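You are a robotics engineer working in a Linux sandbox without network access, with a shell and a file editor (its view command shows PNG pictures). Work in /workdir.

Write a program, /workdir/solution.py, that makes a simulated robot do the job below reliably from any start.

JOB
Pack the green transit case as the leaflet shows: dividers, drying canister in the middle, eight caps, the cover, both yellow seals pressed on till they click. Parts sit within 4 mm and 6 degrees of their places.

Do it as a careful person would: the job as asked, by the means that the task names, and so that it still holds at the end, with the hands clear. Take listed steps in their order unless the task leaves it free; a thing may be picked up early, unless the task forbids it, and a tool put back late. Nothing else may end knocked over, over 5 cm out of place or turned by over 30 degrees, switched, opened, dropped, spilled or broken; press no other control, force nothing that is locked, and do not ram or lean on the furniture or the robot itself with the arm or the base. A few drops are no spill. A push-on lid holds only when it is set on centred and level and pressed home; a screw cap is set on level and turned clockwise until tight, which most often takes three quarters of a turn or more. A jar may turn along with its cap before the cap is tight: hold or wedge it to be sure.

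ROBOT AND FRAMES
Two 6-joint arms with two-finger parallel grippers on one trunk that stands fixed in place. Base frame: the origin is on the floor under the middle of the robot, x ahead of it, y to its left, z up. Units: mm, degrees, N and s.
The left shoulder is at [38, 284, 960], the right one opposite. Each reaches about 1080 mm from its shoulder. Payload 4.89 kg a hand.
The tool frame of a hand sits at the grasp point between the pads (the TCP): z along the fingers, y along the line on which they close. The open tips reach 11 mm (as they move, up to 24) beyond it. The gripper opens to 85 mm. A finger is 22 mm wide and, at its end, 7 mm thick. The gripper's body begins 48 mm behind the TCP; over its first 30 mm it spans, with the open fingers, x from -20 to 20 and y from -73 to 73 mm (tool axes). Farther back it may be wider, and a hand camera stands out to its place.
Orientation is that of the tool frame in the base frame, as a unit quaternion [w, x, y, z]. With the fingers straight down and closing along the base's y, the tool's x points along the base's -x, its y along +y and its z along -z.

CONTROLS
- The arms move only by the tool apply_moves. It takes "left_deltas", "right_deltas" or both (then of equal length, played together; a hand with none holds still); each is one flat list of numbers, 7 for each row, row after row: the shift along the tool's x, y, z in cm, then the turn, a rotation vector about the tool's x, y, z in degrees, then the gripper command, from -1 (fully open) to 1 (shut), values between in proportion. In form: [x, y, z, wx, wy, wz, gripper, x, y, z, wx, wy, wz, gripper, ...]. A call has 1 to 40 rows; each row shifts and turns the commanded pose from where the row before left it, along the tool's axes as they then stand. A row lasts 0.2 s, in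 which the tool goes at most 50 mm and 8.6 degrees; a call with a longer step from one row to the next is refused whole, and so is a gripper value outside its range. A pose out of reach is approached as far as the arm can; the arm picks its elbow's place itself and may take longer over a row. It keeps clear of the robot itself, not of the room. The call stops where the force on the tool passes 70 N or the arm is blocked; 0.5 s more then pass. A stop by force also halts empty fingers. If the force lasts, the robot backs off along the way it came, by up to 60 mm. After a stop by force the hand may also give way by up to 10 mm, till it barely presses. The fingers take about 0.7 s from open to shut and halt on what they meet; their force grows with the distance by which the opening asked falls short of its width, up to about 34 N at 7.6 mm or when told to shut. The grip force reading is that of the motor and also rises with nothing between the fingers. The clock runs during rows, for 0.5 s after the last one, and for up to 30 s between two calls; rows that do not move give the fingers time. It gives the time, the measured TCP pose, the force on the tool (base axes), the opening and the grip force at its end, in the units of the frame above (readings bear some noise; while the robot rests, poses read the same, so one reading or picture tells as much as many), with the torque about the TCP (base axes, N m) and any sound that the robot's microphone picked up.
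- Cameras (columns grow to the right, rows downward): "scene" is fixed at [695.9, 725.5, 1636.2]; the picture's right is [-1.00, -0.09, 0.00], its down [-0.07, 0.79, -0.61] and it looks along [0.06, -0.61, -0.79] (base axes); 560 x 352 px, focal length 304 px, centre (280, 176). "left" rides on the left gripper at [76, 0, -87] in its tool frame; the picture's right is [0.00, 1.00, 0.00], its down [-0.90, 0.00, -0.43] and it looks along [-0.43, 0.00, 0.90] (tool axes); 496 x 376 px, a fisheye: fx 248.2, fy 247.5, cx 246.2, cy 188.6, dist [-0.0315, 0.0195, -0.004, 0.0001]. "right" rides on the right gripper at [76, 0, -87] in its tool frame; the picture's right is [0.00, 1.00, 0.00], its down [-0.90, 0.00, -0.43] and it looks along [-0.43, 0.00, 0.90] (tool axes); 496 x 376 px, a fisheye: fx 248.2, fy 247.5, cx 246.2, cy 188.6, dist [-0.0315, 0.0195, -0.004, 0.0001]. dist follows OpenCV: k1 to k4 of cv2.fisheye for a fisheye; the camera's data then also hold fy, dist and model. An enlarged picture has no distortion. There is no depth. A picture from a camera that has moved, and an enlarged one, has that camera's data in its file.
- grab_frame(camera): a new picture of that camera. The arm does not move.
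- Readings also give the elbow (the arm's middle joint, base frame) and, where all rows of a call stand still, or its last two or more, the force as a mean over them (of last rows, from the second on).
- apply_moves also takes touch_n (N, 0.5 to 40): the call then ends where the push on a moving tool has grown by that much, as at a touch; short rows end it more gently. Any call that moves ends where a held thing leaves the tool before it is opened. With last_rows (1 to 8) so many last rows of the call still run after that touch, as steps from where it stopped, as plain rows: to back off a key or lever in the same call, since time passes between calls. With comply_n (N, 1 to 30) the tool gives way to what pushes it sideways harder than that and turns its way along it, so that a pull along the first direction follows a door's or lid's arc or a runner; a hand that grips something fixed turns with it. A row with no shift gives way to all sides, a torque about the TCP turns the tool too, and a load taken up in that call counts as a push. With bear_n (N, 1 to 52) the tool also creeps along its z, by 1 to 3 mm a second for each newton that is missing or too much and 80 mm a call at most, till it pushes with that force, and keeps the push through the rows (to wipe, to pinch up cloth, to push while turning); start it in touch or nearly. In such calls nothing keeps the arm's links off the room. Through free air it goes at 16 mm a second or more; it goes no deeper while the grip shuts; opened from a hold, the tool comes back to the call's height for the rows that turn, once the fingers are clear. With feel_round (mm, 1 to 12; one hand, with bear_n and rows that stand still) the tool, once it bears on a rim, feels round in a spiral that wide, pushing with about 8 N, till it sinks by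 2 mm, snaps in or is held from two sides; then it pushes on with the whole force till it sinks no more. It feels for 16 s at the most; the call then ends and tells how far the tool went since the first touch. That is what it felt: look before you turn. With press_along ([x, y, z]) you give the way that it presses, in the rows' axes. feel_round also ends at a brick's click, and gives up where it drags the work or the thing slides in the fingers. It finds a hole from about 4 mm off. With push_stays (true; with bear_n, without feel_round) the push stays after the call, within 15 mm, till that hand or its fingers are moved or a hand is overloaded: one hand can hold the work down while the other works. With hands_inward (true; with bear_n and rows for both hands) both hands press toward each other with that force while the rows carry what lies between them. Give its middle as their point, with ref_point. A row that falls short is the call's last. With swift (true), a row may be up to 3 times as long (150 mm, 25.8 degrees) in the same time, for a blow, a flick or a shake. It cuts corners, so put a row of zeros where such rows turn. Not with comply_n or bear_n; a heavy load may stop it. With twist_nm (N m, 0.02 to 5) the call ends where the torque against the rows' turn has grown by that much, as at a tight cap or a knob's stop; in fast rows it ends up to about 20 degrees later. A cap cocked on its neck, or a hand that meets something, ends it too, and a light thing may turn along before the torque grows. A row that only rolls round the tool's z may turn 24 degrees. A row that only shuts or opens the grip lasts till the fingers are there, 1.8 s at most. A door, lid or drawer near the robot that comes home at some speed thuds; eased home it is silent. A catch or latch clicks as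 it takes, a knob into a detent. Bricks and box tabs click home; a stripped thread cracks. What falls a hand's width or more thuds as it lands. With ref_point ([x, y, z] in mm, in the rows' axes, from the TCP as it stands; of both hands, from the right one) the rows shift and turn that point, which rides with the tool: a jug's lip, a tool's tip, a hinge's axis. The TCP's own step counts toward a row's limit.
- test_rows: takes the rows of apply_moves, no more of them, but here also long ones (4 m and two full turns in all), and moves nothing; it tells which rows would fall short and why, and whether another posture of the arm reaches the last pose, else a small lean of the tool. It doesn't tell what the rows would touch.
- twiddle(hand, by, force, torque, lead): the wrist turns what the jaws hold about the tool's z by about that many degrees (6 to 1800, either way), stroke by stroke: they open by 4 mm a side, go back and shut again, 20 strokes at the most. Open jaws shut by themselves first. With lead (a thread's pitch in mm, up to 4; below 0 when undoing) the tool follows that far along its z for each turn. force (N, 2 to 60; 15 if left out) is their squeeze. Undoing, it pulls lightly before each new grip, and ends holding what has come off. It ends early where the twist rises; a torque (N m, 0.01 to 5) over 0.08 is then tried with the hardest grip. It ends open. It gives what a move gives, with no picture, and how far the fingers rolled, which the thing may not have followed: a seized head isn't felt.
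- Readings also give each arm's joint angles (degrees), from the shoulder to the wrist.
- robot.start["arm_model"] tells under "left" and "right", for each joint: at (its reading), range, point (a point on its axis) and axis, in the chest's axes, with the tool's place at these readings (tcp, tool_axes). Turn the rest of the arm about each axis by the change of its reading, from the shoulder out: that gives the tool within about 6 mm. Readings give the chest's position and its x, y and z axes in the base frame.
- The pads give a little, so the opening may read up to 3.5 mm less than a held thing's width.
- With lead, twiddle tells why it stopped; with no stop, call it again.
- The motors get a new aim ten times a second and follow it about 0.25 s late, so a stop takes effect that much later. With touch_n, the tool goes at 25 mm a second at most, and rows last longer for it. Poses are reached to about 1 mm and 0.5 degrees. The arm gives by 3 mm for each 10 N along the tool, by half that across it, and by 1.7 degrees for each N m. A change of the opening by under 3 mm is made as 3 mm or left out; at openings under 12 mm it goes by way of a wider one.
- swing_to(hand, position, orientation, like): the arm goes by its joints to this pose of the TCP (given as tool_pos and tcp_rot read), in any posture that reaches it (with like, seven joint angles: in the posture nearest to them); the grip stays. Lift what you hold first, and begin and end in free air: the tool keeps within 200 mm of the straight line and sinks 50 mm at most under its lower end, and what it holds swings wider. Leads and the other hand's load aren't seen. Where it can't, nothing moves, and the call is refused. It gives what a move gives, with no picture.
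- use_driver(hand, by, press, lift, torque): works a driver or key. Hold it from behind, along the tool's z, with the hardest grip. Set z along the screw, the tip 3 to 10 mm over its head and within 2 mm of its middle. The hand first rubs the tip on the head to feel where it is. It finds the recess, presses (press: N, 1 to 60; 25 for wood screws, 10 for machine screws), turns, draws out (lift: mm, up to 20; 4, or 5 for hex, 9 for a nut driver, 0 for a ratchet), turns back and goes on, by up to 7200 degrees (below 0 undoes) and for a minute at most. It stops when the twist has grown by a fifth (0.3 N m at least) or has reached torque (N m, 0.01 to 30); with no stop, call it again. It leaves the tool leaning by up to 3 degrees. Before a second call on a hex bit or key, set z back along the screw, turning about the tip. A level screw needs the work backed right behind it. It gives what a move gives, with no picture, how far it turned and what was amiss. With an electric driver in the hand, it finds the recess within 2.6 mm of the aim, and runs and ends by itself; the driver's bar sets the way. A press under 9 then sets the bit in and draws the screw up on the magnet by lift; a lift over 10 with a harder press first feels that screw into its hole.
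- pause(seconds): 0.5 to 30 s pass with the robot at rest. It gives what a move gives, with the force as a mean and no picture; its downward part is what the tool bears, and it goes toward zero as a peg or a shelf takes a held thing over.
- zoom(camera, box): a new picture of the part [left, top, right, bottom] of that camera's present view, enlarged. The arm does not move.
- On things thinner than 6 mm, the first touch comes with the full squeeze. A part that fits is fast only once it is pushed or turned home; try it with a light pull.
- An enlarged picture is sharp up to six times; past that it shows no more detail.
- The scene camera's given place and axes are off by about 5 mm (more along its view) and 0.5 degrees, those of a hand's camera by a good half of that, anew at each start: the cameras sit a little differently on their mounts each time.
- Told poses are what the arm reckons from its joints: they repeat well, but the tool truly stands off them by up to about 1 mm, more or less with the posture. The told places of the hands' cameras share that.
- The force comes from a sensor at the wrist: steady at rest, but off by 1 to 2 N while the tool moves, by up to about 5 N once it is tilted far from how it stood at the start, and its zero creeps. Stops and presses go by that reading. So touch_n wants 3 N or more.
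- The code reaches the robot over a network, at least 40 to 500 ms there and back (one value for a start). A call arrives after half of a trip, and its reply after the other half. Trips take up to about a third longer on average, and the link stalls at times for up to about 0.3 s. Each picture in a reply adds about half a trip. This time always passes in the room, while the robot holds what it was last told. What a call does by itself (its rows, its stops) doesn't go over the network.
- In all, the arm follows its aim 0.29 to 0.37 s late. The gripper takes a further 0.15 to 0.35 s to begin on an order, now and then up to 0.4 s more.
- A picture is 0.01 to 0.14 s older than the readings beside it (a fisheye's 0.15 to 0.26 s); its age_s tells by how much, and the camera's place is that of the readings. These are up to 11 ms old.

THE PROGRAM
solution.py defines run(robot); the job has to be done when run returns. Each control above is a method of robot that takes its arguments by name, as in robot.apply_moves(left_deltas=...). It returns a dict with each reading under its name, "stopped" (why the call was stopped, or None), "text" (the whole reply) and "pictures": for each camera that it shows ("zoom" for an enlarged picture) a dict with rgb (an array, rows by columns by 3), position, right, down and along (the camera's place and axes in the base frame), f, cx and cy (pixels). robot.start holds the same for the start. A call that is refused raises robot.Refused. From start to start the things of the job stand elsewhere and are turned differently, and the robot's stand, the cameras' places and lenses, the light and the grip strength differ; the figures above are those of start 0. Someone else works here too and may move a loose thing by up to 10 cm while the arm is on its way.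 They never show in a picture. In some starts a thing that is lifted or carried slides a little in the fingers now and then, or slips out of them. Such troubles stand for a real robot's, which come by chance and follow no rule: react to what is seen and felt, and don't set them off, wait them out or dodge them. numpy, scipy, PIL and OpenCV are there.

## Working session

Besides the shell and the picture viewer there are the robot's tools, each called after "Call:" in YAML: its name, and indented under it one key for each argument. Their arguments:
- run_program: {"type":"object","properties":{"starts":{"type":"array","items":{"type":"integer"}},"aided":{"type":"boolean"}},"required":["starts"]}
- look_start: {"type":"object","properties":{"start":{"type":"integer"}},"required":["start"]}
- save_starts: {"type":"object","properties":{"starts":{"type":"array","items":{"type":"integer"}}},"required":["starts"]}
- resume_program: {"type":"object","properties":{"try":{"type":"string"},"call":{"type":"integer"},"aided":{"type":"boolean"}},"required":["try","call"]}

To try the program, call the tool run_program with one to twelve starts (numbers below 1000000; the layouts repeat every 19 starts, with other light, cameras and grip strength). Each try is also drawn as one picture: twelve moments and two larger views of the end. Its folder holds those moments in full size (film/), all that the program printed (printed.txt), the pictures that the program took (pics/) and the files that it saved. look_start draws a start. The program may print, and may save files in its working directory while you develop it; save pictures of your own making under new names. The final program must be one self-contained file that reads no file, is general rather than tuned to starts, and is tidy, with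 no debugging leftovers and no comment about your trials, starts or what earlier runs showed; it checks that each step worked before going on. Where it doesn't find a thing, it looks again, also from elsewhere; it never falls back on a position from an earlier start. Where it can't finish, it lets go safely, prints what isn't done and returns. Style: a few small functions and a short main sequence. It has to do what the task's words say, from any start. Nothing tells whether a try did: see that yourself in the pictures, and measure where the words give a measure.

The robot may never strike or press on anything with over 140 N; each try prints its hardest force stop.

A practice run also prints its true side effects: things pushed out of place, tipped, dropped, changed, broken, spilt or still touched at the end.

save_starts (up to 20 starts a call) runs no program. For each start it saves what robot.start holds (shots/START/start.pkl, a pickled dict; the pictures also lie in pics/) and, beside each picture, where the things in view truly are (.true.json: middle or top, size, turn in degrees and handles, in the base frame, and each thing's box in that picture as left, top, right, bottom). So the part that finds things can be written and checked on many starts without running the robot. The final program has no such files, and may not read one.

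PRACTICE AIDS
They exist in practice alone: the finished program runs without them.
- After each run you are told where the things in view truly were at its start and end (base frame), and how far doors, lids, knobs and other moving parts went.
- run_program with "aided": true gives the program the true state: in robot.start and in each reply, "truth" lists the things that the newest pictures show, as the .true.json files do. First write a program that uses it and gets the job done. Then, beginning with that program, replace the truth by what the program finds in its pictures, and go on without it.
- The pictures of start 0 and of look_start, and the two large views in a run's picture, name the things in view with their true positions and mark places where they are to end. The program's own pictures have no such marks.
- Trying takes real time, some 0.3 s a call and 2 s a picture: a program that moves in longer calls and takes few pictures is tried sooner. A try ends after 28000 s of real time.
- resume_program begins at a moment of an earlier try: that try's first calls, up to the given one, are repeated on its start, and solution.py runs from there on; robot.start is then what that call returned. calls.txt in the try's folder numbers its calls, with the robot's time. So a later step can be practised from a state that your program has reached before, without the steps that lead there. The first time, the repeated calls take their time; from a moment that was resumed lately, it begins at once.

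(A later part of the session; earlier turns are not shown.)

```bash
cd /workdir; cat dev/p1.py
```

```text
"""Pack the transit case: dividers, drying canister, eight caps, cover and two seals."""
from collections import namedtuple
from contextlib import suppress
from functools import lru_cache
from itertools import product

import cv2
import numpy as np
from scipy.spatial import ConvexHull, KDTree
from scipy.spatial.transform import Rotation

BENCH = 740.0                               # height of the bench top
CARRY = BENCH + 125                         # hand and load stay above this on their way
AREA = (560, 1100, -640, 540)               # part of the bench that is searched: x from, to, y from, to
UP = np.array([0.0, 0.0, 1.0])
EYE = np.array([76.0, 0.0, -87.0])          # the hand camera in the tool frame
SIGHT = np.array([-0.2, 0.0, 0.98])         # the middle of what it sees past the fingers
GAP = 13.0                                  # how much wider than a part the fingers open
TIP = 24.0                                  # how far the nearly shut fingers reach beyond the tool frame


class Trouble(Exception):
    """A step did not work out as planned."""


# ---------------------------------------------------------------- geometry

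def unit(v):
    return v / np.linalg.norm(v, axis=-1, keepdims=True)


def pose(position=(0, 0, 0), turn=(0, 0, 0)):
    """A 4 x 4 pose (or a list of them) from a position and a rotation vector in degrees."""
    matrix = np.zeros((*np.broadcast(position, turn).shape[:-1], 4, 4)) + np.eye(4)
    matrix[..., :3, :3] = Rotation.from_rotvec(turn, degrees=True).as_matrix()
    matrix[..., :3, 3] = position
    return matrix


def raised(place, height):
    return pose(height * UP) @ place


def moved(place, points):
    return points @ place[:3, :3].T + place[:3, 3]


def apart(a, b):
    return np.linalg.norm(a[:3, 3] - b[:3, 3])


def box(x, y, z):
    return np.array(list(product(x, y, z)), float)


def lathe(*profile):
    """Corners of a round body from (radius, height) pairs."""
    a = np.radians(np.arange(0, 360, 10))
    return np.vstack([np.column_stack([r * np.cos(a), r * np.sin(a), np.full(a.size, z)]) for r, z in profile])


class Solid:
    """A convex piece of one colour."""

    def __init__(self, colour, *corners):
        self.colour, self.corners = colour, np.vstack(corners)
        self.hull = ConvexHull(self.corners)
        self.faces = np.unique(self.hull.equations.round(4), axis=0)

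    def distance(self, points):
        return (points @ self.faces[:, :3].T + self.faces[:, 3]).max(-1)

    def entry(self, eye, points):
        """Where the rays from the eye enter the solid: 1 is at the point, inf is a miss."""
        slope = (points - eye) @ self.faces[:, :3].T
        t = -(self.faces[:, :3] @ eye + self.faces[:, 3] + 0.15) / np.where(slope == 0, 1e-9, slope)
        first, last = np.where(slope < 0, t, 0).max(1), np.where(slope >= 0, t, np.inf).min(1)
        return np.where(first < last, first, np.inf)

    def surface(self, count):
        """Points spread over the surface, with their normals."""
        random = np.random.default_rng(0)
        a, b, c = self.corners[self.hull.simplices].transpose(1, 0, 2)
        area = np.linalg.norm(np.cross(b - a, c - a), axis=1)
        i = np.searchsorted(np.cumsum(area) / area.sum(), (np.arange(count) + 0.5) / count)
        w = random.dirichlet([1, 1, 1], count)
        return w[:, :1] * a[i] + w[:, 1:2] * b[i] + w[:, 2:] * c[i], self.hull.equations[i, :3]

    def edges(self, count):
        """Points spread along the edges, each with a normal between those of the two faces."""
        random = np.random.default_rng(0)
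        face, side = np.indices(self.hull.neighbors.shape).reshape(2, -1)
        n, m = self.hull.equations[face, :3], self.hull.equations[self.hull.neighbors[face, side], :3]
        a, b = (self.corners[self.hull.simplices[face, (side + k) % 3]] for k in (1, 2))
        weight = np.linalg.norm(b - a, axis=1) * np.linalg.norm(n - m, axis=1)
        i = np.searchsorted(np.cumsum(weight) / weight.sum(), (np.arange(count) + 0.5) / count)
        s, t = random.random((2, count, 1))
        return a[i] * s + b[i] * (1 - s), unit(n[i] * t + m[i] * (1 - t))


def fingers(width):
    """Pads, links and palm of the gripper in the tool frame."""
    y, z = width / 2, np.interp(width, [20, 42, 65, 85], [TIP, 22.1, 18, 11])
    pad = [box((-11, 11), (y, y + 7), (z,)), box((-11, 11), (y, y + 13), (z - 38,))]
    link = [box((-14, 14), (y, y + 27), (z - 36,)), box((-20, 20), (min(y, 12), min(y + 52, 73)), (-52, -78))]
    both = [Solid("black", *(c * [1, side, 1] for c in piece)) for piece in (pad, link) for side in (1, -1)]
    return both + [Solid("black", box((-20, 20), (-40, 40), (-48, -78)))]


@lru_cache
def hand_points(width):
    """Points all over the hand, its camera and the wrist, in the tool frame."""
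    camera = Solid("black", moved(pose(EYE, (0, -25, 0)), box((-24, 24), (-24, 24), (-30, 3))))
    wrist = Solid("black", lathe((40, -72), (66, -105), (66, -290)))
    return np.vstack([p for s in [*fingers(width), camera, wrist] for p in (s.edges(70)[0], s.surface(40)[0])])


# ---------------------------------------------------------------- the parts

Hold = namedtuple("Hold", "tool width cost")     # the tool's pose in the frame of the part


class Kind:
    """Shape of a part, standing on its origin, and how it is gripped.

    turns: the turns about its upright axis that leave it the same.
    mouth: how far above its seat the part first meets the case.
    holes: points on it, with their normals, that tell its top from its bottom.
    """

    def __init__(self, name, solids, turns, holds=(), mouth=None, bulk=None, holes=()):
        self.name, self.solids, self.turns, self.holds, self.mouth = name, solids, turns, holds, mouth
        self.bulk, self.holes = bulk or solids, holes
        self.round = len(turns) > 2
        self.corners = np.vstack([s.corners for s in solids])
        self.middle = (self.corners.min(0) + self.corners.max(0)) / 2
        self.colour = max(solids, key=lambda s: s.hull.volume).colour
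        self.skin = {colour: self.spread([s for s in solids if s.colour == colour], Solid.surface, 90, 1)
                     for colour in dict.fromkeys(s.colour for s in solids)}
        self.halo = self.spread(solids, Solid.edges, 400, 6)

    def spread(self, solids, sampler, count, gap):
        """Points with normals on those solids that lie clear of the rest of the part."""
        total = sum(s.hull.area for s in solids)
        points, normals = map(np.vstack, zip(*(sampler(s, int(count * s.hull.area / total) + 8) for s in solids)))
        keep = np.min([s.distance(points + gap * normals) for s in self.solids], axis=0) > 0.6 * gap
        order = np.random.default_rng(0).permutation(np.flatnonzero(keep))
        return (points + (gap - 1) * normals)[order], normals[order]


def pinch(width, point, tilt, cost, beyond=0):
    """A hold with the fingertips at (or beyond) the point, the hand tilted about the line on which it closes."""
    return Hold(pose(point, (0, 180 - tilt, 0)) @ pose((beyond - TIP) * UP), width, cost)


def from_above(width, depth):
    """Holds in which the fingertips reach down to that height."""
    tilts = np.array([0, 8, -8, 15, -15, 22, -22, 29, -29, 35, -35, 42, -42, -50, -58])
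    return [pinch(width, (11 * np.cos(a) * t / 60, 0, depth + 11 * abs(np.sin(a))), t, abs(t) / 8)
            for t, a in zip(tilts, np.radians(tilts))]


def from_the_side(width, heights, tilts=(90, 68)):
    """Holds for a round part that lies on its side."""
    return [pinch(width, z * UP, side * tilt, 8 + abs(tilt - 90) / 25, min(width / 4, 7))
            for z in heights for tilt in tilts for side in (1, -1)]


def divider(name, colour, slotted, plain):
    """A divider whose slotted and plain edges are at these heights."""
    inward = np.sign(plain - slotted)
    shape = box((-65.5, 65.5), (-1.5, 1.5), (plain, slotted + 2.5 * inward)), box((-63.5, 63.5), (-1.5, 1.5), (slotted,))
    holes = [(p, p * [0, 1, 0]) for p in box((-22.5, 22.5), (-0.1, 0.1), slotted + inward * np.array([6, 11, 16]))]
    return Kind(name, [Solid(colour, *shape)], HALF_TURNS, from_above(3, 24), 48, holes=holes)


HALF_TURNS, ANY_TURN, ALL_ROUND = (0, 180), range(0, 360, 15), (90, 68, 112, 135)
LUGS = [Solid("green", box((69 * s, 104.5 * s), (-13.9, 13.9), (49.9, 53.8))) for s in (1, -1)]
WALLS = [Solid("green", moved(pose(turn=a * UP), box((66.5, 70.5), (-70.5, 70.5), (0, 54)))) for a in (0, 90, 180, 270)]
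FLOOR = Solid("green", box((-70, 70), (-70, 70), (0, 5)))
PINS = [Solid("white", lathe((3, 52), (3, 71)) + [93 * s, 0, 0]) for s in (1, -1)]
CASE = Kind("case", [Solid("green", box((-69.9, 69.9), (-69.9, 69.9), (1.5, 53.8))), *LUGS], HALF_TURNS,
            bulk=[FLOOR, *WALLS, *LUGS, *PINS])
COVER = Kind("cover", [Solid("green", box((-70.1, 70.1), (-70.1, 70.1), (0, 36.1))),
                       Solid("black", box((-34.6, 34.6), (-7.8, 7.8), (36.1, 58.8))),
                       *(Solid("green", box((69 * s, 104.7 * s), (-14.1, 14.1), (0, 2.6))) for s in (1, -1))],
             HALF_TURNS, from_above(16, 40), 17)
CLOSED = Kind("closed case", [Solid("green", box((-70, 70), (-70, 70), (1.5, 90.1))),
                              Solid("black", box((-34.6, 34.6), (-7.8, 7.8), (90.1, 112.8))),
                              *(Solid("green", box((69 * s, 104.6 * s), (-14, 14), (49.9, 56.6))) for s in (1, -1))],
              HALF_TURNS)
BROWN, WHITE = divider("brown divider", "orange", 46, 0), divider("white divider", "white", 0, 46)
CANISTER = Kind("canister", [Solid("white", lathe((18, 0), (18, 15))), Solid("orange", lathe((18, 15), (18, 37))),
                             Solid("white", lathe((18, 37), (18, 52))), Solid("orange", lathe((18, 52), (18, 57.5))),
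                             Solid("orange", lathe((8.6, 57.5), (8.6, 74), (7.6, 75.5)))],
                ANY_TURN, from_above(17.5, 60) + from_the_side(36, (30, 12, 46), ALL_ROUND) + from_the_side(17.5, (73,)), 48)
CAP = Kind("cap", [Solid("green", lathe((17.3, 0), (18, 0.7), (18, 35))), Solid("white", lathe((18.3, 35), (18.3, 42.5))),
                   Solid("green", lathe((18, 42.5), (18, 48), (17.1, 53.5), (13.9, 59), (10, 61.8))),
                   Solid("white", lathe((7.1, 61.8), (7.1, 76.5), (6.2, 77.5)))],
           ANY_TURN, from_above(14.5, 63.5) + from_the_side(36, (28, 12, 42), ALL_ROUND) + from_the_side(14.5, (74,)), 48)
SEAL = Kind("seal", [Solid("yellow", lathe((8.2, 0), (8.2, 16), (6.3, 18)))], ANY_TURN,
            from_above(16.5, 4) + [pinch(16.5, 9 * UP, tilt, 8, -1) for tilt in (45, -45, 135, -135)]
            + from_the_side(16.5, (9,)), 13, holes=[(0 * UP, -UP)])
SLOTS = [(kind, pose((0, y, 4))) for kind, y in ((BROWN, -67.5), (BROWN, -22.5), (WHITE, 22.5), (WHITE, 67.5))]
RACK = Kind("rack", [Solid("white", box((-56, 56), (-80, 80), (0, 36)))], HALF_TURNS,
            bulk=[Solid("white", box((-50, 50), (-84.5, 84.5), (0, 12)))])
FULL_RACK = Kind("rack", RACK.bulk + [Solid(kind.colour, moved(slot, kind.corners)) for kind, slot in SLOTS], (0,))

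# The leaflet's steps: which part goes where, in the frame of the case (x runs along its lugs).
LEAFLET = ([(BROWN, pose((0, y, 6))) for y in (22.5, -22.5)]
           + [(WHITE, pose((x, 0, 6), 90 * UP)) for x in (22.5, -22.5)]
           + [(CANISTER, pose((0, 0, 6)))]
           + [(CAP, pose((x, y, 6))) for x, y in product((45, 0, -45), repeat=2) if x or y]
           + [(COVER, pose((0, 0, 54)))]
           + [(SEAL, pose((x, 0, 58))) for x in (93, -93)])


class Thing:
    def __init__(self, kind, place):
        self.kind, self.place = kind, place

    def distance(self, points, filled=False):
        local = moved(np.linalg.inv(self.place), points)
        return np.min([s.distance(local) for s in (self.kind.solids if filled else self.kind.bulk)], axis=0)

    def middle(self):
        return moved(self.place, self.kind.middle)

    def corners(self):
        return moved(self.place, self.kind.corners)


# ---------------------------------------------------------------- seeing

# Shades of each colour against that of the bench: log(red / green), log(blue / green), brightness.
PALETTE = {"bench": [(0, 0, 1.0), (0, 0, 0.55)],
           "green": [(0.1, -0.42, 0.7), (0.08, -0.55, 0.33), (0.07, -0.3, 0.3), (0.12, -0.35, 0.52), (0.02, -0.2, 0.24)],
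           "white": [(0.19, -0.18, 1.35), (0.19, -0.18, 0.8)],
           "black": [(0.18, -0.13, 0.33), (0.18, -0.13, 0.15)],
           "orange": [(0.62, -0.72, 1.1), (0.8, -0.75, 0.55), (0.95, -0.9, 0.3), (0.45, -0.5, 1.0), (0.48, -0.55, 0.5)],
           "yellow": [(0.35, -1.05, 1.4), (0.35, -1.3, 0.9), (0.33, -1.25, 0.45), (0.3, -0.8, 0.6)]}


def colour_maps(rgb):
    """For each colour of the palette, how likely each pixel is to have it."""
    red, green, blue = np.log(rgb).transpose(2, 0, 1)
    cost = np.array([np.min([((red - green - r) / 0.06) ** 2 + ((blue - green - b) / 0.08) ** 2
                             + ((green - np.log(g)) / 0.25) ** 2 for r, b, g in shades], axis=0)
                     for shades in PALETTE.values()], np.float32)
    chance = np.exp(-0.5 * (cost - cost.min(0)))
    return dict(zip(PALETTE, chance / chance.sum(0)))


def sample(image, pixels):
    flat = pixels.reshape(-1, 2).astype(np.float32)
    grid = np.resize(flat, (len(flat) // 2000 + 1, 2000, 2))
    values = cv2.remap(image, grid, None, cv2.INTER_LINEAR).reshape(-1, *image.shape[2:])
    return values[:len(flat)].reshape(pixels.shape[:-1] + image.shape[2:])


class View:
    """A picture of a hand camera, with its colours sorted and the hand itself masked out."""

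    def __init__(self, picture, arm):
        self.lens, self.arm = picture, arm
        axes = np.column_stack([picture[k] for k in ("right", "down", "along")])
        self.told = pose(picture["position"], Rotation.from_matrix(axes).as_rotvec(degrees=True))
        rgb = picture["rgb"].astype(np.float32) + 4
        self.clear = np.zeros(rgb.shape[:2], np.uint8)
        cv2.circle(self.clear, (int(picture["cx"]), int(picture["cy"])), 246, 1, -1)
        self.clear[:4] = self.clear[:, :4] = self.clear[:, -4:] = 0
        self.clear = self.without(fingers(arm.width), arm.tool)
        ground = self.pixels(box(range(*AREA[:2], 8), range(*AREA[2:], 8), (BENCH,)))
        shades = sample(rgb, ground)[sample(self.clear, ground) > 0]
        blue = np.log(shades[:, 2] / shades[:, 0])
        self.rgb = rgb / np.median(shades[blue > np.percentile(blue, 85) - 0.12], axis=0)
        self.colours = colour_maps(self.rgb)

    def camera(self):
        return self.told @ self.arm.mount

    def pixels(self, points, camera=None):
        camera = self.camera() if camera is None else camera
        x, y, z = np.moveaxis((points - camera[:3, 3]) @ camera[:3, :3], -1, 0)
        radius = np.hypot(x, y) + 1e-9
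        angle = np.arctan2(radius, z)
        scale = angle * np.polyval([*self.lens["dist"][::-1], 1], np.minimum(angle, 1.3) ** 2) / radius
        return np.stack([self.lens["f"] * scale * x + self.lens["cx"] - 0.5,
                         self.lens["fy"] * scale * y + self.lens["cy"] - 0.5], axis=-1)

    def shows(self, colour, points):
        return sample(self.clear * self.colours[colour], self.pixels(points))

    def without(self, solids, place, margin=4):
        """The mask of usable pixels, less those that these solids cover."""
        covered = np.zeros_like(self.clear)
        for solid in solids:
            pixels = self.pixels(moved(place, solid.corners))
            cv2.fillConvexPoly(covered, cv2.convexHull(pixels.round().astype(np.int32)), 1)
        return self.clear * (1 - cv2.dilate(covered, np.ones((2 * margin + 1,) * 2, np.uint8)))


def share(views, colours, points):
    """In what share of the pictures each point shows one of the colours."""
    seen = sum(sample(v.clear, v.pixels(points)) for v in views)
    return sum(v.shows(c, points) for v in views for c in colours) / np.maximum(seen, 1)


def likeness(kind, places, views, care=1.0):
    """How well the part explains the pictures at each of the places (0 to 1)."""
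    if len(places) > 4000:
        return np.concatenate([likeness(kind, half, views, care) for half in np.array_split(places, 2)])
    groups = [(*pair, colour, False) for colour, pair in kind.skin.items()] + [(*kind.halo, kind.colour, True)]
    turns, shifts = places[:, :3, :3].swapaxes(1, 2), places[:, None, :3, 3]
    score = np.ones(len(places))
    for points, normals, colour, outside in groups:
        some = slice(0, int(len(points) * care) + 8)
        points, normals = points[some] @ turns + shifts, normals[some] @ turns
        hits, seen = 0, 4.0 * care
        for view in views:
            facing = (normals @ unit(view.camera()[:3, 3] - shifts[:, 0] - kind.middle @ turns)[..., None])[..., 0]
            pixels = view.pixels(points)
            weight = sample(view.clear, pixels) * (abs(facing) < 0.15 if outside else np.maximum(facing, 0))
            match = sample(view.colours[colour], pixels)
            hits, seen = hits + (weight * (1 - match if outside else match)).sum(1), seen + weight.sum(1)
        score *= hits / seen
    return score ** (1 / len(groups))


def outline(kind, place, view, reach, others):
    """Points on the part's edges that are neither hidden nor seen against their own colour: each with the
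    pixel where the picture has that edge, the edge's normal there and whether it was found."""
    camera = np.linalg.inv(place) @ view.camera()
    around = [(s, np.linalg.inv(t.place) @ place) for t in others for s in t.kind.bulk]
    rows = [np.zeros((0, 8))]
    for solid in kind.solids:
        local = moved(np.linalg.inv(camera), solid.corners)
        if local[:, 2].min() < 5:
            continue
        ring = solid.corners[ConvexHull(local[:, :2] / local[:, 2:]).vertices]
        ring = np.vstack([ring, ring[:1]])
        run = np.r_[0, np.cumsum(np.linalg.norm(np.diff(view.pixels(ring, camera), axis=0), axis=1))]
        at = np.arange(0, run[-1], 2.0)
        points = np.array([[np.interp(at + d, run, c, period=run[-1]) for c in ring.T] for d in (-1.5, 0, 1.5)])
        before, pixels, after = view.pixels(points.transpose(0, 2, 1), camera)
        points = points[1].T
        keep = (sample(view.clear, pixels) > 0) & (np.linalg.norm(before + after - 2 * pixels, axis=1) < 0.6)
        if rest := around + [(s, np.eye(4)) for s in kind.solids if s is not solid]:
            entries = np.array([s.entry(moved(frame, camera[:3, 3]), moved(frame, points)) for s, frame in rest])
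            alike = np.array([s.colour == solid.colour for s, _ in rest])[entries.argmin(0)]
            keep &= entries.min(0) > np.where(alike, 1e9, 1)
        normals = unit(after - before) @ [[0, -1], [1, 0]]
        rows.append(np.column_stack([points[keep], *find_edge(view, solid.colour, pixels[keep], normals[keep], reach)]))
    return np.vstack(rows)


def find_edge(view, colour, pixels, normals, reach):
    """Search along each normal for the step at which the colour ends."""
    s = np.arange(-reach - 2, reach + 2.1, 0.5)
    line = pixels[:, None] + s[:, None] * normals[:, None]
    rgb, own = sample(view.rgb, line), sample(view.colours[colour], line)
    step = np.linalg.norm(rgb[:, 2:] - rgb[:, :-2], axis=2)
    left, middle, right = step[:, 2:-4], step[:, 3:-3], step[:, 4:-2]
    ends = own[:, :-8] * (1 - own[:, 8:])
    score = (middle >= np.maximum(left, right)) * (ends > 0.3) * ends * np.sqrt(middle) / (1 + (s[4:-4] / reach) ** 2)
    best = np.arange(len(pixels)), score.argmax(1)
    offset = (s[4:-4] + 0.25 * (right - left) / (2 * middle - left - right + 1e-9).clip(1e-9))[best]
    return pixels + offset.clip(-reach, reach)[:, None] * normals, normals, score[best] > 0.08


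def fit(kind, place, views, slack, reaches=(8, 4, 2, 2), pivot=None, others=(), calibrate=None):
    """Lay the part's edges onto those in the pictures. Gives its place and the share of edges that agree.

    slack: how far it may shift (mm) and turn (degrees) along the axes of the pivot.
    others: things that may hide it or stand behind it.
    calibrate: an arm whose camera mount is worked out along with the place.
    """
    pivot = place if pivot is None else pivot
    slack = np.r_[slack, [3, 3, 3, 0.35, 0.35, 0.35] if calibrate else np.zeros(6)]
    scales = np.diag(slack)[slack > 0]
    others = [t for t in others if apart(t.place, place) < 200]
    zooms = [150 / np.clip(Thing(kind, place).distance(v.camera()[:3, 3]), 50, 150) for v in views]

    def solution(u):
        change = u @ scales
        return pivot @ pose(change[:3], change[3:6]) @ np.linalg.inv(pivot) @ place, pose(change[6:9], change[9:])

    def misfit(u):
        where, mount = solution(u)
        cameras = [v.told @ mount if calibrate else v.camera() for v in views]
        return np.concatenate([((v.pixels(moved(where, e[:, :3]), c) - e[:, 3:5]) * e[:, 5:7]).sum(1) / zoom
                               for v, c, e, zoom in zip(views, cameras, edges, zooms)])

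    u = np.zeros(len(scales))
    for reach in reaches:
        edges = [outline(kind, solution(u)[0], v, round(reach * zoom), others) for v, zoom in zip(views, zooms)]
        total = sum(map(len, edges))
        edges = [e[e[:, 7] > 0] for e in edges]
        for _ in range(4):
            r = misfit(u)
            jacobian = np.array([(misfit(u + 1e-3 * d) - r) / 1e-3 for d in np.eye(len(u))])
            weighted = jacobian / (1 + (4 * r / reach) ** 2)
            u = u - np.linalg.solve(weighted @ jacobian.T + np.eye(len(u)), weighted @ r + u)
        if calibrate:
            calibrate.mount = solution(u)[1]
    return solution(u)[0], (abs(misfit(u)) < 1.2).sum() / (total + 5)


def best_apart(kind, places, scores, most):
    """The best of the places, leaving out those that lie close to a better one."""
    best = []
    for place in places[np.argsort(-scores)[:(scores > 0.3).sum()]]:
        if len(best) < most and all(np.linalg.norm(moved(place, kind.middle) - moved(p, kind.middle)) > 20 for p in best):
            best.append(place)
    return best


def standing(kind, views, known, most):
    """The likeliest places at which the part stands on the bench or in the tray, away from the known things."""
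    step = 4 if kind.round else 8
    grid = box(range(*AREA[:2], step), range(*AREA[2:], step), (BENCH,))
    grid = grid[share(views, kind.skin if kind.round else list(PALETTE)[1:], grid + kind.middle) > 0.5]
    for thing in known:
        grid = grid[thing.distance(grid + 10 * UP, filled=True) > 4]
    rests = [pose(z * UP) for z in (0, 6)] if kind.round else [pose(turn=a * UP) for a in range(0, 180, 6)]
    places = np.vstack([pose(grid) @ rest for rest in rests[:1 if kind is SEAL else None]])
    places = places[np.argsort(-likeness(kind, places, views, 0.15))[:1500]]
    return best_apart(kind, places, likeness(kind, places, views), most)


def best_fits(kind, places, views, count=1):
    """Fit the standing part at each of the places and keep those that agree with the pictures, the best first."""
    fits = [fit(kind, place, views, [5, 5, 0, 0, 0, 4], (8, 5, 3, 2)) for place in places]
    found = []
    for place, quality in sorted(fits, key=lambda f: -f[1]):
        if quality > 0.3 and all(apart(place, t.place) > kind.corners[:, 1].max() * 1.8 for t in found):
            found.append(Thing(kind, place))
    return found[:count]


def find(kind, views, known, count=1):
    return best_fits(kind, standing(kind, views, known, 2 * count + 2), views, count)


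def climb(kind, places, views, spreads):
    """Shift and turn each place at random, by less and less, keeping what explains the pictures better."""
    random, pivot = np.random.default_rng(0), pose(kind.middle)
    for spread in spreads:
        shifts, turns = (random.normal(size=(2, len(places), 30, 3)) * np.linspace(0, spread, 30)[:, None]).reshape(2, -1, 3)
        trials = places[:, None] @ pivot @ pose(shifts, 2 * turns).reshape(-1, 30, 4, 4) @ np.linalg.inv(pivot)
        trials[..., 2, 3] += np.maximum(BENCH - trials[..., 2, 3] - (trials[..., 2, :3] @ kind.corners.T).min(-1), 0)
        scores = likeness(kind, trials.reshape(-1, 4, 4), views, 0.4).reshape(len(places), -1)
        places = trials[np.arange(len(places)), scores.argmax(1)]
    return places, scores.max(1)


def fallen(kind, views, earlier, known, most):
    """The likeliest places of a part that may lie in any way, where its colour has turned up since the earlier pictures."""
    spots = box(range(*AREA[:2], 6), range(*AREA[2:], 6), BENCH + np.arange(3, 100, 12))
    spots = spots[share(views, [kind.colour], spots) > 0.6]
    spots = spots[share(earlier, [kind.colour], spots) < 0.4]
    for thing in known:
        spots = spots[thing.distance(spots) > 4]
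    if not len(spots):
        return []
    crowd = KDTree(spots).query_ball_point(spots, 25, return_length=True)
    spots = spots[crowd > crowd.max() / 4]
    random, count = np.random.default_rng(0), 40000
    rolls = np.where(random.random(count) < 0.5, random.choice([0, 90, 180], count), random.uniform(0, 180, count))
    angles = np.column_stack([rolls, random.normal(0, 8, count), random.uniform(0, 360, count)])
    places = (pose(random.choice(spots, count), Rotation.from_euler("xyz", angles, degrees=True).as_rotvec(degrees=True))
              @ pose(-random.choice(kind.skin[kind.colour][0], count)))
    places = places[np.argsort(-likeness(kind, places, views, 0.15))[:100]]
    return best_apart(kind, *climb(kind, places, views, (12, 12, 8, 8, 5, 5, 3)), most)


def sightings(kind, places, views, known):
    """Fit the part, free to lie in any way, at each of the places: (place, quality), the best first."""
    fits = [fit(kind, place, views, [4, 4, 4, 6, 6, 6], (8, 5, 3, 2, 2), others=known) for place in places]
    return sorted((f for f in fits if all(t.distance(moved(f[0], kind.middle)) > 0 for t in known)), key=lambda f: -f[1])


def right_way_up(kind, place, views):
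    """Of the place and its upside-down twin, the one in which the part's holes lie where the pictures have them."""
    def openness(place):
        holes = [(moved(place, point), place[:3, :3] @ unit(normal)) for point, normal in kind.holes]
        return sum(max(unit(v.camera()[:3, 3] - point) @ normal, 0) * sample(v.clear, v.pixels(point))
                   * (0.8 - v.shows(kind.colour, point)) for point, normal in holes for v in views)

    return max(place, place @ pose(2 * kind.middle, (180, 0, 0)), key=openness)
```

```bash
cd /workdir; cat dev/p2.py; cat dev/p3.py
```

```text
# ---------------------------------------------------------------- moving

class Arm:
    def __init__(self, robot, side):
        self.robot, self.side = robot, side
        self.inward = 1 if side == "right" else -1
        self.base = np.add(robot.start["chest position"], robot.start["arm_model"][side]["point"][0])
        self.mount = np.eye(4)              # where the camera truly sits, seen from its told place
        self.opening = 85
        self.load = None                    # the part in the hand, placed in the tool frame
        self.hold = self.origin = None      # how it is held and where it was taken from
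        self.clicks = 0
        self.read(robot.start)

    def read(self, reply):
        w, x, y, z = reply[self.side + "_tcp_rot"]
        self.tool = pose(reply[self.side + "_tool_pos"], Rotation.from_quat([x, y, z, w]).as_rotvec(degrees=True))
        self.width, self.reply = reply[self.side + "_width"], reply
        if self.load and self.width < self.hold.width / 2:
            kind, self.load = self.load.kind, None
            raise Trouble(f"the {kind.name} has slipped out of the hand")

    def held(self):
        return Thing(self.load.kind, self.tool @ self.load.place)

    def body(self):
        """Points on the hand and the forearm."""
        forearm = np.linspace(moved(self.tool, -242 * UP), self.reply[self.side + "_elbow"], 8)
        return np.vstack([moved(self.tool, hand_points(0)[::4]), *(forearm + c for c in box(*[(-40, 40)] * 3))])

    def wrist(self, position, along):
        """The reach that is left at this pose, and the tool's x axis with the last joint at zero."""
        w = position - 242 * along - self.base
        pan = np.arctan2(w[1], w[0]) - self.inward * np.arcsin(134 / max(np.hypot(w[0], w[1]), 135))
        normal = np.array([-np.sin(pan), np.cos(pan), 0])
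        link = unit(np.cross(along, normal))
        w = w - 100 * link
        return 817 - np.linalg.norm(w - normal * (w @ normal)), -link

    def spare(self, tool):
        return self.wrist(tool[:3, 3], tool[:3, 2])[0]

    def roll(self, tool):
        zero = self.wrist(tool[:3, 3], tool[:3, 2])[1]
        return np.degrees(np.arctan2(np.cross(zero, tool[:3, 0]) @ tool[:3, 2], zero @ tool[:3, 0]))

    def pointing(self, position, along, roll):
        x = Rotation.from_rotvec(along * roll, degrees=True).apply(self.wrist(position, along)[1])
        tool = pose(position)
        tool[:3, :3] = np.column_stack([x, np.cross(along, x), along])
        return tool

    def viewing(self, point, distance, roll=0, tilt=0, swing=0):
        """A pose from which the camera sees the point, the hand tilted away from the shoulder."""
        heading = np.degrees(np.arctan2(*(point - self.base)[1::-1])) + swing
        along = (pose(turn=heading * UP) @ pose(turn=(0, 180 - tilt, 0)))[:3, 2]
        tool = pose(point)
        for _ in range(6):
            tool = self.pointing(point - tool[:3, :3] @ (EYE + distance * SIGHT), along, roll)
        return self.aloft(tool)

    def aloft(self, tool):
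        """The pose, lifted clear of the things on the bench and drawn within reach."""
        points = np.vstack([hand_points(self.opening), *([self.load.corners()] if self.load else [])])
        tool = raised(tool, max(CARRY - moved(tool, points)[:, 2].min(), 0))
        while self.spare(tool) < 6:
            tool = pose(3 * unit((self.base - tool[:3, 3]) * [1, 1, 0])) @ tool
        return tool

    def line(self, start, goal):
        """Poses that lead to the goal in steps that fit into a row, the last joint keeping within its range."""
        ends = np.array([np.r_[t[:3, 3], t[:3, 2], self.roll(t)] for t in (start, goal)])
        for count in range(int(apart(start, goal) / 45) + 1, 200):
            way = [self.pointing(p[:3], unit(p[3:6]), p[6]) for p in np.linspace(*ends, count + 1)]
            if np.linalg.norm(steps(way)[:, 3:], axis=1).max() < 8.4:
                return way[1:]

    def go(self, *goals, **options):
        """Move through the poses. Tells whether the arm got to the last one."""
        way = [self.tool]
        for goal in goals:
            way += self.line(way[-1], goal)
        way += way[-1:] * 2
        for first in range(0, len(way) - 1, 40):
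            stretch = way[first:first + 41]
            if not self.play(steps(stretch), **options) or apart(self.tool, stretch[-1]) > 15:
                return False
        return True

    def play(self, rows, **options):
        rows = np.column_stack([rows, np.full(len(rows), 1 - self.opening / 42.5)])
        try:
            self.read(self.robot.apply_moves(**{self.side + "_deltas": rows.ravel().tolist()}, **options))
        except self.robot.Refused as refusal:
            raise Trouble(f"a move was refused: {refusal}") from refusal
        self.clicks += "snap" in self.reply["text"]
        return not self.reply["stopped"]

    def hindered(self, goal):
        """Whether the other arm is in the way of a straight move to the goal."""
        return "other arm" in self.robot.test_rows(**{self.side + "_deltas": [*steps([self.tool, goal])[0], 0]})["text"]

    def grip(self, opening):
        self.opening = opening
        self.play(np.zeros((1, 6)))

    def travel(self, goal):
        """Go up, across and down to the goal."""
        start = self.aloft(self.tool)
        if not self.go(start, *map(self.aloft, self.line(start, goal)), goal):
            raise Trouble(f"the {self.side} arm was stopped on its way")

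    def lower(self, goal, mouth=0):
        """Go down to the goal or to a touch, slowly at the mouth and at the end. Gives the height that is left."""
        heights = np.arange(mouth + 10, -2, -1.2)
        slow = (abs(heights - mouth) < 6) | (heights < 4) | (np.arange(len(heights)) % 3 == 0)
        self.go(*(raised(goal, h) for h in heights[slow]), touch_n=4)
        return self.tool[2, 3] - goal[2, 3]

    def push(self, goal, force, **options):
        """Bear straight down with that force. Gives the height that is left above the goal."""
        self.play(np.zeros((15, 6)), bear_n=force, press_along=(-self.tool[2, :3]).tolist(), **options)
        return self.tool[2, 3] - goal[2, 3]

    def release(self):
        self.load = None
        self.grip(self.hold.width + GAP)
        self.travel(self.aloft(self.tool))

    def set_down(self, place):
        """Set the part in the hand down at that place on the bench."""
        goal = place @ np.linalg.inv(self.load.place)
        self.travel(self.aloft(goal))
        self.lower(raised(goal, -3), 10)
        self.release()

    def park(self):
        rest = self.pointing(np.array([500.0, -480 * self.inward, 1050]), -UP, 0)
        if apart(rest, self.tool) > 20:
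            self.travel(rest)

    def look(self, *where, **how):
        """Take a picture, from a new viewing pose if one is given."""
        if where:
            self.opening = 0 if self.load else 85
            self.travel(self.viewing(*where, **how))
        return View(self.robot.grab_frame(camera=self.side)["pictures"][self.side], self)

    def look_round(self, point):
        """Close pictures of the point from four sides."""
        views = [self.look(point, 240, roll, 22) for roll in (-100, -10, 80, 165)]
        self.park()
        return views


def steps(way):
    """Shifts (cm) and turns (degrees) from each pose to the next, in its own frame."""
    changes = np.linalg.inv(way[:-1]) @ way[1:]
    return np.hstack([changes[:, :3, 3] / 10, Rotation.from_matrix(changes[:, :3, :3]).as_rotvec(degrees=True)])


# ---------------------------------------------------------------- choosing a grasp

def awkwardness(arm, tool, opening, things, views=()):
    """How much speaks against this pose of the hand: infinite if it is out of reach or touches something."""
    if tool[2, 2] > -0.45:
        return np.inf
    spare, roll = min(arm.spare(tool), arm.spare(raised(tool, 70))), abs(arm.roll(tool))
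    if spare < 8 or roll > 168:
        return np.inf
    points, margins = moved(tool, hand_points(opening)), 3 + 0.1 * (TIP - hand_points(opening)[:, 2])
    low = points[:, 2] < BENCH + 135
    points, margins = points[low], margins[low]
    room = np.min([(points[:, 2] - BENCH + 1.5) / margins, *(t.distance(points) / margins for t in things)], initial=2)
    if room < 0.7:
        return np.inf
    free = np.max([points[:, 0] < AREA[0] + 30, *(v.shows("bench", points) for v in views)], axis=0)
    doubt = ((1 - free) * (BENCH + 135 - points[:, 2])).sum() / 1000 if views else 0
    leaning_in = max(-arm.inward * tool[1, 2] - 0.15, 0)
    return max(40 - spare, 0) / 8 + roll / 150 + 5 * (2 - room) + 15 * leaning_in + doubt


def easiest(arm, thing, hold, things, views=()):
    """Of the turns that leave the part the same, the one that suits the hand best: (cost, turned place)."""
    near = [t for t in things if apart(t.place, thing.place) < 260]
    places = [thing.place @ pose(turn=a * UP) for a in thing.kind.turns]
    return min(((awkwardness(arm, p @ hold.tool, hold.width + GAP, near, views), p) for p in places), key=lambda c: c[0])


Plan = namedtuple("Plan", "cost arm hold source goal")


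def plan(arms, thing, target, things, views):
    """The best way for one hand to take the part to the target; its cost is infinite if there is none."""
    best = Plan(np.inf, None, None, None, None)
    for hold, arm in product(thing.kind.holds, arms):
        cost, source = easiest(arm, thing, hold, things, views) if hold.cost < best.cost else (np.inf, None)
        if cost + hold.cost < best.cost:
            more, goal = easiest(arm, target, hold, things)
            crossing = max(arm.inward * source[1, 3], 0) / 150
            twist = abs(arm.roll(source @ hold.tool) - arm.roll(goal @ hold.tool)) * hold.cost / 375
            best = min(best, Plan(cost + more + crossing + twist + hold.cost, arm, hold, source, goal), key=lambda p: p.cost)
    return best


# ---------------------------------------------------------------- the job

class Packer:
    def __init__(self, robot):
        self.arms = [Arm(robot, "right"), Arm(robot, "left")]
        self.case = self.rack = None
        self.loose, self.packed = [], []    # the things on the bench; the steps of the leaflet that are done
        self.views, self.first_views = [], []
        self.lost = None                    # where the part that was last reached for had been

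    def contents(self):
        return [Thing(kind, self.case.place @ seat) for kind, seat in self.packed if self.case.kind is CASE or kind is SEAL]

    def things(self):
        return [self.case, self.rack, *self.contents(), *self.loose]

    def other(self, arm):
        return self.arms[arm is self.arms[0]]

    def holder(self):
        return next((arm for arm in self.arms if arm.load), None)

    def missing(self, kind):
        at_hand = [t.kind for t in self.loose] + [arm.load.kind for arm in self.arms if arm.load]
        return [k for k, _ in LEAFLET[len(self.packed):]].count(kind) - at_hand.count(kind)

    def clear_hands(self):
        """Park both arms; one that the other is in the way of goes second."""
        for arm in self.arms * 2:
            with suppress(Trouble):
                arm.park()

    # ------------------------------------------------------------ finding the things

    def survey(self, shift):
        """Picture the whole bench."""
        self.views = []
        self.clear_hands()
        for arm in self.arms:
            for y in (50, 260, 470):
                view = arm.look(np.array([790 + shift, -arm.inward * y, BENCH]), 460)
                if arm.load:
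                    view.clear = view.without(arm.load.kind.solids, arm.held().place)
                self.views.append(view)
            arm.park()

    def find_case(self):
        covered = self.case and (self.case.kind is CLOSED or self.holder() and self.holder().load.kind is COVER)
        kind, last = (self.case.kind, [self.case.place]) if self.case else (CASE, [])
        cases = best_fits(kind, last + standing(kind, self.views, [] if covered else find(COVER, self.views, []), 4), self.views)
        if not cases:
            raise Trouble("the case is not to be seen")
        if last and cases[0].place[:3, 0] @ last[0][:3, 0] < 0:
            cases[0].place = cases[0].place @ pose(turn=180 * UP)
        self.case = cases[0]

    def calibrate(self):
        """Work out how each camera sits on its hand, from pictures of the case taken all round."""
        for arm in self.arms:
            views = arm.look_round(self.case.middle()) + [v for v in self.views if v.arm is arm]
            for _ in range(2):
                self.case.place, quality = fit(CASE, self.case.place, views, [3, 3, 0, 0, 0, 3], calibrate=arm)
            if quality < 0.45:
                self.case = None
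                raise Trouble("the case does not look the same from all sides")

    def find_parts(self):
        """Find the parts as they were set out."""
        places = standing(RACK, self.views, [self.case], 2)
        racks = best_fits(FULL_RACK, [p @ pose(turn=a * UP) for p in places for a in ANY_TURN], self.views)
        if not racks:
            raise Trouble("the rack with the dividers is not to be seen")
        self.rack, self.first_views = Thing(RACK, racks[0].place), self.views
        self.loose = [Thing(kind, self.rack.place @ slot) for kind, slot in SLOTS]
        for kind in (COVER, CANISTER, CAP, SEAL):
            self.loose += find(kind, self.views, self.things(), self.missing(kind))

    def search(self, kind):
        """Find a part that has been moved or has fallen, looking closely at the likeliest places."""
        known = self.things()
        places = fallen(kind, self.views, self.first_views, known, 5) + standing(kind, self.views, known[:1] + known[2:], 5)
        guesses = sightings(kind, places, self.views, known)[:2]
        if self.lost and self.lost.kind is kind:
            guesses.insert(sum(quality > 0.55 for _, quality in guesses), (self.lost.place, None))
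        for guess, _ in guesses:
            views = self.arms[int(guess[1, 3] > 0)].look_round(moved(guess, kind.middle))
            places, _ = climb(kind, np.array([guess] * 4), views, (14, 10, 10, 7, 7, 5, 5, 3, 3, 2))
            for place, quality in sightings(kind, [guess, *places], views, known)[:1]:
                if quality > (0.45 if kind.round else 0.6):
                    return self.loose.append(Thing(kind, right_way_up(kind, place, views)))

    def take_stock(self, attempt):
        self.survey(40 * np.sin(2 * attempt))
        self.find_case()
        if not self.rack:
            self.calibrate()
            self.find_parts()
        for kind in dict.fromkeys(kind for kind, _ in LEAFLET):
            for _ in range(self.missing(kind)):
                self.search(kind)

    # ------------------------------------------------------------ picking up

    def stopovers(self, kind):
        """Places for a round part on a free spot near both arms: standing, and lying with its top toward them."""
        spots = box(range(600, 860, 15), range(-360, 361, 15), (BENCH,))
        for rest in pose(), pose(kind.corners[:, 0].max() * UP, (0, -90, 0)) @ pose(-kind.middle):
            patches = spots[:, None] + moved(rest, kind.halo[0][:60]) * [1.3, 1.3, 0]
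            free = np.max([v.shows("bench", patches) for v in self.views], axis=0).min(1) > 0.5
            room = np.min([t.distance(patches + 10 * UP, filled=True).min(1) for t in self.things()], axis=0)
            merit = np.where(free & (room > 5), 5 * np.minimum(room, 50) - np.hypot(spots[:, 0] - 700, spots[:, 1]), -np.inf)
            if merit.max() > -np.inf:
                yield pose(spots[merit.argmax()]) @ rest

    def route(self, thing, seat):
        """The plan that takes the part to its seat or, where that is much easier, to a stopover; and if it is the last."""
        def leg(start, end):
            others = [t for t in self.things() if t is not thing]
            return plan(self.arms, Thing(thing.kind, start), Thing(thing.kind, end), others, self.views)

        direct = leg(thing.place, seat)
        routes = [(direct.cost, direct, True)]
        for stop in self.stopovers(thing.kind) if thing.kind.round and direct.cost > 12 else []:
            first = leg(thing.place, stop)
            routes.append((max(first.cost, min(leg(stop, seat).cost, 25)) + 5, first, False))
        return min(routes, key=lambda r: r[0])[1:]

    def grasp(self, arm, thing, hold):
        """Go down to the part, correcting its place from the hand's camera, and shut the fingers on it."""
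        kind, arm.opening = thing.kind, hold.width + GAP
        tool = thing.place @ hold.tool
        arm.travel(arm.aloft(tool @ pose(UP * (CARRY + TIP - tool[2, 3]) / tool[2, 2])))
        for back in (28, 0, None):
            thing.place, quality = fit(kind, thing.place, [arm.look()], [3, 3, 0, 0, 0, 2],
                                       pivot=pose(thing.middle()), others=self.things())
            if quality < 0.2:
                raise Trouble(f"the {kind.name} is not where it was")
            if back is not None:
                arm.go(thing.place @ hold.tool @ pose(-back * UP), touch_n=6)
                if apart(arm.tool, thing.place @ hold.tool) > back + 4:
                    raise Trouble(f"the hand touched something on its way down to the {kind.name}")
        arm.grip(0)
        if not -min(4.5, hold.width / 2) < arm.width - hold.width < 3:
            arm.grip(hold.width + GAP)
            raise Trouble(f"the fingers did not close on the {kind.name}")
        arm.load, arm.hold, arm.origin = Thing(kind, np.linalg.inv(arm.tool) @ thing.place), hold, thing.place

    def fetch(self, kind, seat):
        """Pick up a part of this kind so that it can go into the seat, by way of a stopover if need be."""
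        for _ in range(4):
            choice = [t for t in self.loose if t.kind is kind]
            if not choice:
                raise Trouble(f"no {kind.name} is to be seen")
            for self.lost in sorted(choice, key=lambda t: apart(t.place, self.case.place)):
                way, last = self.route(self.lost, self.case.place @ seat)
                if way.arm:
                    break
            self.loose.remove(self.lost)
            if not way.arm:
                raise Trouble(f"no hand can take the {kind.name} to its place")
            self.other(way.arm).park()
            self.grasp(way.arm, Thing(kind, way.source), way.hold)
            if last:
                return
            way.arm.set_down(way.goal)
            self.loose.append(Thing(kind, way.goal))
        raise Trouble(f"the {kind.name} cannot be brought into a fitting grip")

    # ------------------------------------------------------------ putting in

    def watch(self, arm, place):
        """Bring the other hand's camera to where it sees the held part and the case from the side."""
        helper, kind = self.other(arm), arm.load.kind
        point, body = place[:3, 3] + kind.mouth * UP, KDTree(arm.body())
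        open_side, enough = (place[:3, 0], 1) if kind is SEAL else (place[:3, 1], 0.6)

        def merit(tool):
            way, sight = helper.line(helper.tool, tool)[::-3], moved(tool, EYE) - point
            room = min(body.query(moved(step, hand_points(85)[::4]))[0].min() for step in way)
            return (min(room, 90) + 3 * min(room, 50) + 70 * min(abs(unit(sight) @ open_side), enough)
                    - np.linalg.norm(sight) / 2)

        helper.opening = 85
        tools = [helper.viewing(point, distance, roll, 55, swing)
                 for distance, roll, swing in product((310, 400), (-110, 110), (0, -20, 20, -40, 40))]
        for tool in sorted(tools, key=merit, reverse=True)[:12:2]:
            with suppress(Trouble):
                helper.travel(tool)
                if not arm.hindered(raised(place, -10) @ np.linalg.inv(arm.load.place)):
                    break
            helper.park()
        arm.read(helper.reply)

    def measure(self, arm):
        """Update the places of the case and of the part in the hand, from both hands' cameras."""
        own, side, kind = arm.look(), self.other(arm).look(), arm.load.kind

        def fit_case(views, slack=(2, 2, 0, 0, 0, 1.5)):
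            return fit(self.case.kind, self.case.place, views, slack, others=[arm.held(), *self.contents()])

        def fit_load(views, slack=(3, 0.4, 3, 0.5, 4, 0.5), slide=np.eye(4)):
            pads = arm.tool @ pose(14 * UP)
            return fit(kind, pads @ slide @ np.linalg.inv(pads) @ arm.held().place, views, slack, pivot=pads)

        anchor = fit_load if kind is COVER else fit_case
        side.clear = side.without(fingers(arm.width), arm.tool, 1)
        side.told = anchor([own])[0] @ np.linalg.inv(anchor([side], (2, 2, 2, 0.3, 0.5, 0.5))[0]) @ side.told
        place, quality = fit_load([own, side])
        if quality < 0.45:
            slides = [pose(z * UP, (0, turn, 0)) for z in (0, 7) for turn in (0, -10, 10, -20, 20)]
            place, quality = max((fit_load([own, side], slide=slide) for slide in slides), key=lambda f: f[1])
        arm.load.place = np.linalg.inv(arm.tool) @ place
        place, case_quality = fit_case([own, side])
        if case_quality < 0.35:
            raise Trouble("the case is not where it was")
        self.case.place = place
        if quality < 0.2:
            raise Trouble(f"the {kind.name} has shifted in the hand")

    def press(self, arm, thing):
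        """Press the part home with the shut fingertips, a seal till it clicks. Tells whether it is home."""
        tip = np.array([np.clip(-80 * arm.tool[2, 0], -11, 11), 0, TIP])
        goal = pose(moved(thing.place, 2 * thing.kind.middle) - moved(arm.tool, tip)) @ arm.tool
        arm.grip(0)
        gap = arm.lower(goal, thing.kind.mouth)
        for force in (28, 36, 44) if thing.kind is SEAL else (12,):
            if not arm.clicks and gap > -3:
                gap = arm.push(goal, force)
        arm.go(arm.aloft(arm.tool))
        return arm.clicks or abs(gap) < 3

    def put(self, arm, kind, seat):
        """Put the part in the hand into its seat."""
        _, place = easiest(arm, Thing(kind, self.case.place @ seat), arm.hold, self.things())
        turned, arm.clicks = np.linalg.inv(self.case.place) @ place, 0

        def goal(shift=(0, 0, 0)):
            return self.case.place @ turned @ pose(shift) @ np.linalg.inv(arm.load.place)

        arm.travel(arm.aloft(goal()))
        self.watch(arm, place)
        self.measure(arm)
        for shift in ((0, 0, 0), (1.3, 0, 0), (-1.3, 0, 0), (0, 1.3, 0), (0, -1.3, 0)):
            arm.go(raised(goal(), kind.mouth + 10))
            self.measure(arm)
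            gap = arm.lower(goal(shift), kind.mouth)
            if gap > 9 and kind.round:
                gap = arm.push(goal(), 12, feel_round=4)
            if gap < 9:
                break
        else:
            raise Trouble(f"the {kind.name} does not go into its place")
        arm.release()
        self.lost = Thing(kind, self.case.place @ seat)
        if (kind is SEAL or gap > 3) and not self.press(arm, self.lost):
            raise Trouble(f"the {kind.name} is not home")

    def pack(self, kind, seat):
        """Do one step of the leaflet, taking stock anew after any trouble."""
        for attempt in range(6):
            try:
                if attempt or not self.rack:
                    self.take_stock(attempt)
                if not self.holder():
                    self.fetch(kind, seat)
                self.put(self.holder(), kind, seat)
            except Trouble as trouble:
                print(f"Trying again: {trouble}.")
            else:
                self.packed.append((kind, seat))
                self.lost = None
                self.case.kind = CLOSED if kind in (COVER, SEAL) else CASE
                return True

    def leave(self):
        """Put back what is still in a hand and take the hands away."""
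        self.clear_hands()
        if arm := self.holder():
            with suppress(Trouble):
                arm.set_down(arm.origin)
            self.clear_hands()


def run(robot):
    packer = Packer(robot)
    for kind, seat in LEAFLET:
        if not packer.pack(kind, seat):
            break
    packer.leave()
    left = [kind.name for kind, _ in LEAFLET[len(packer.packed):]]
    print("Not packed: " + ", ".join(left) if left else "The case is packed and sealed.")
```

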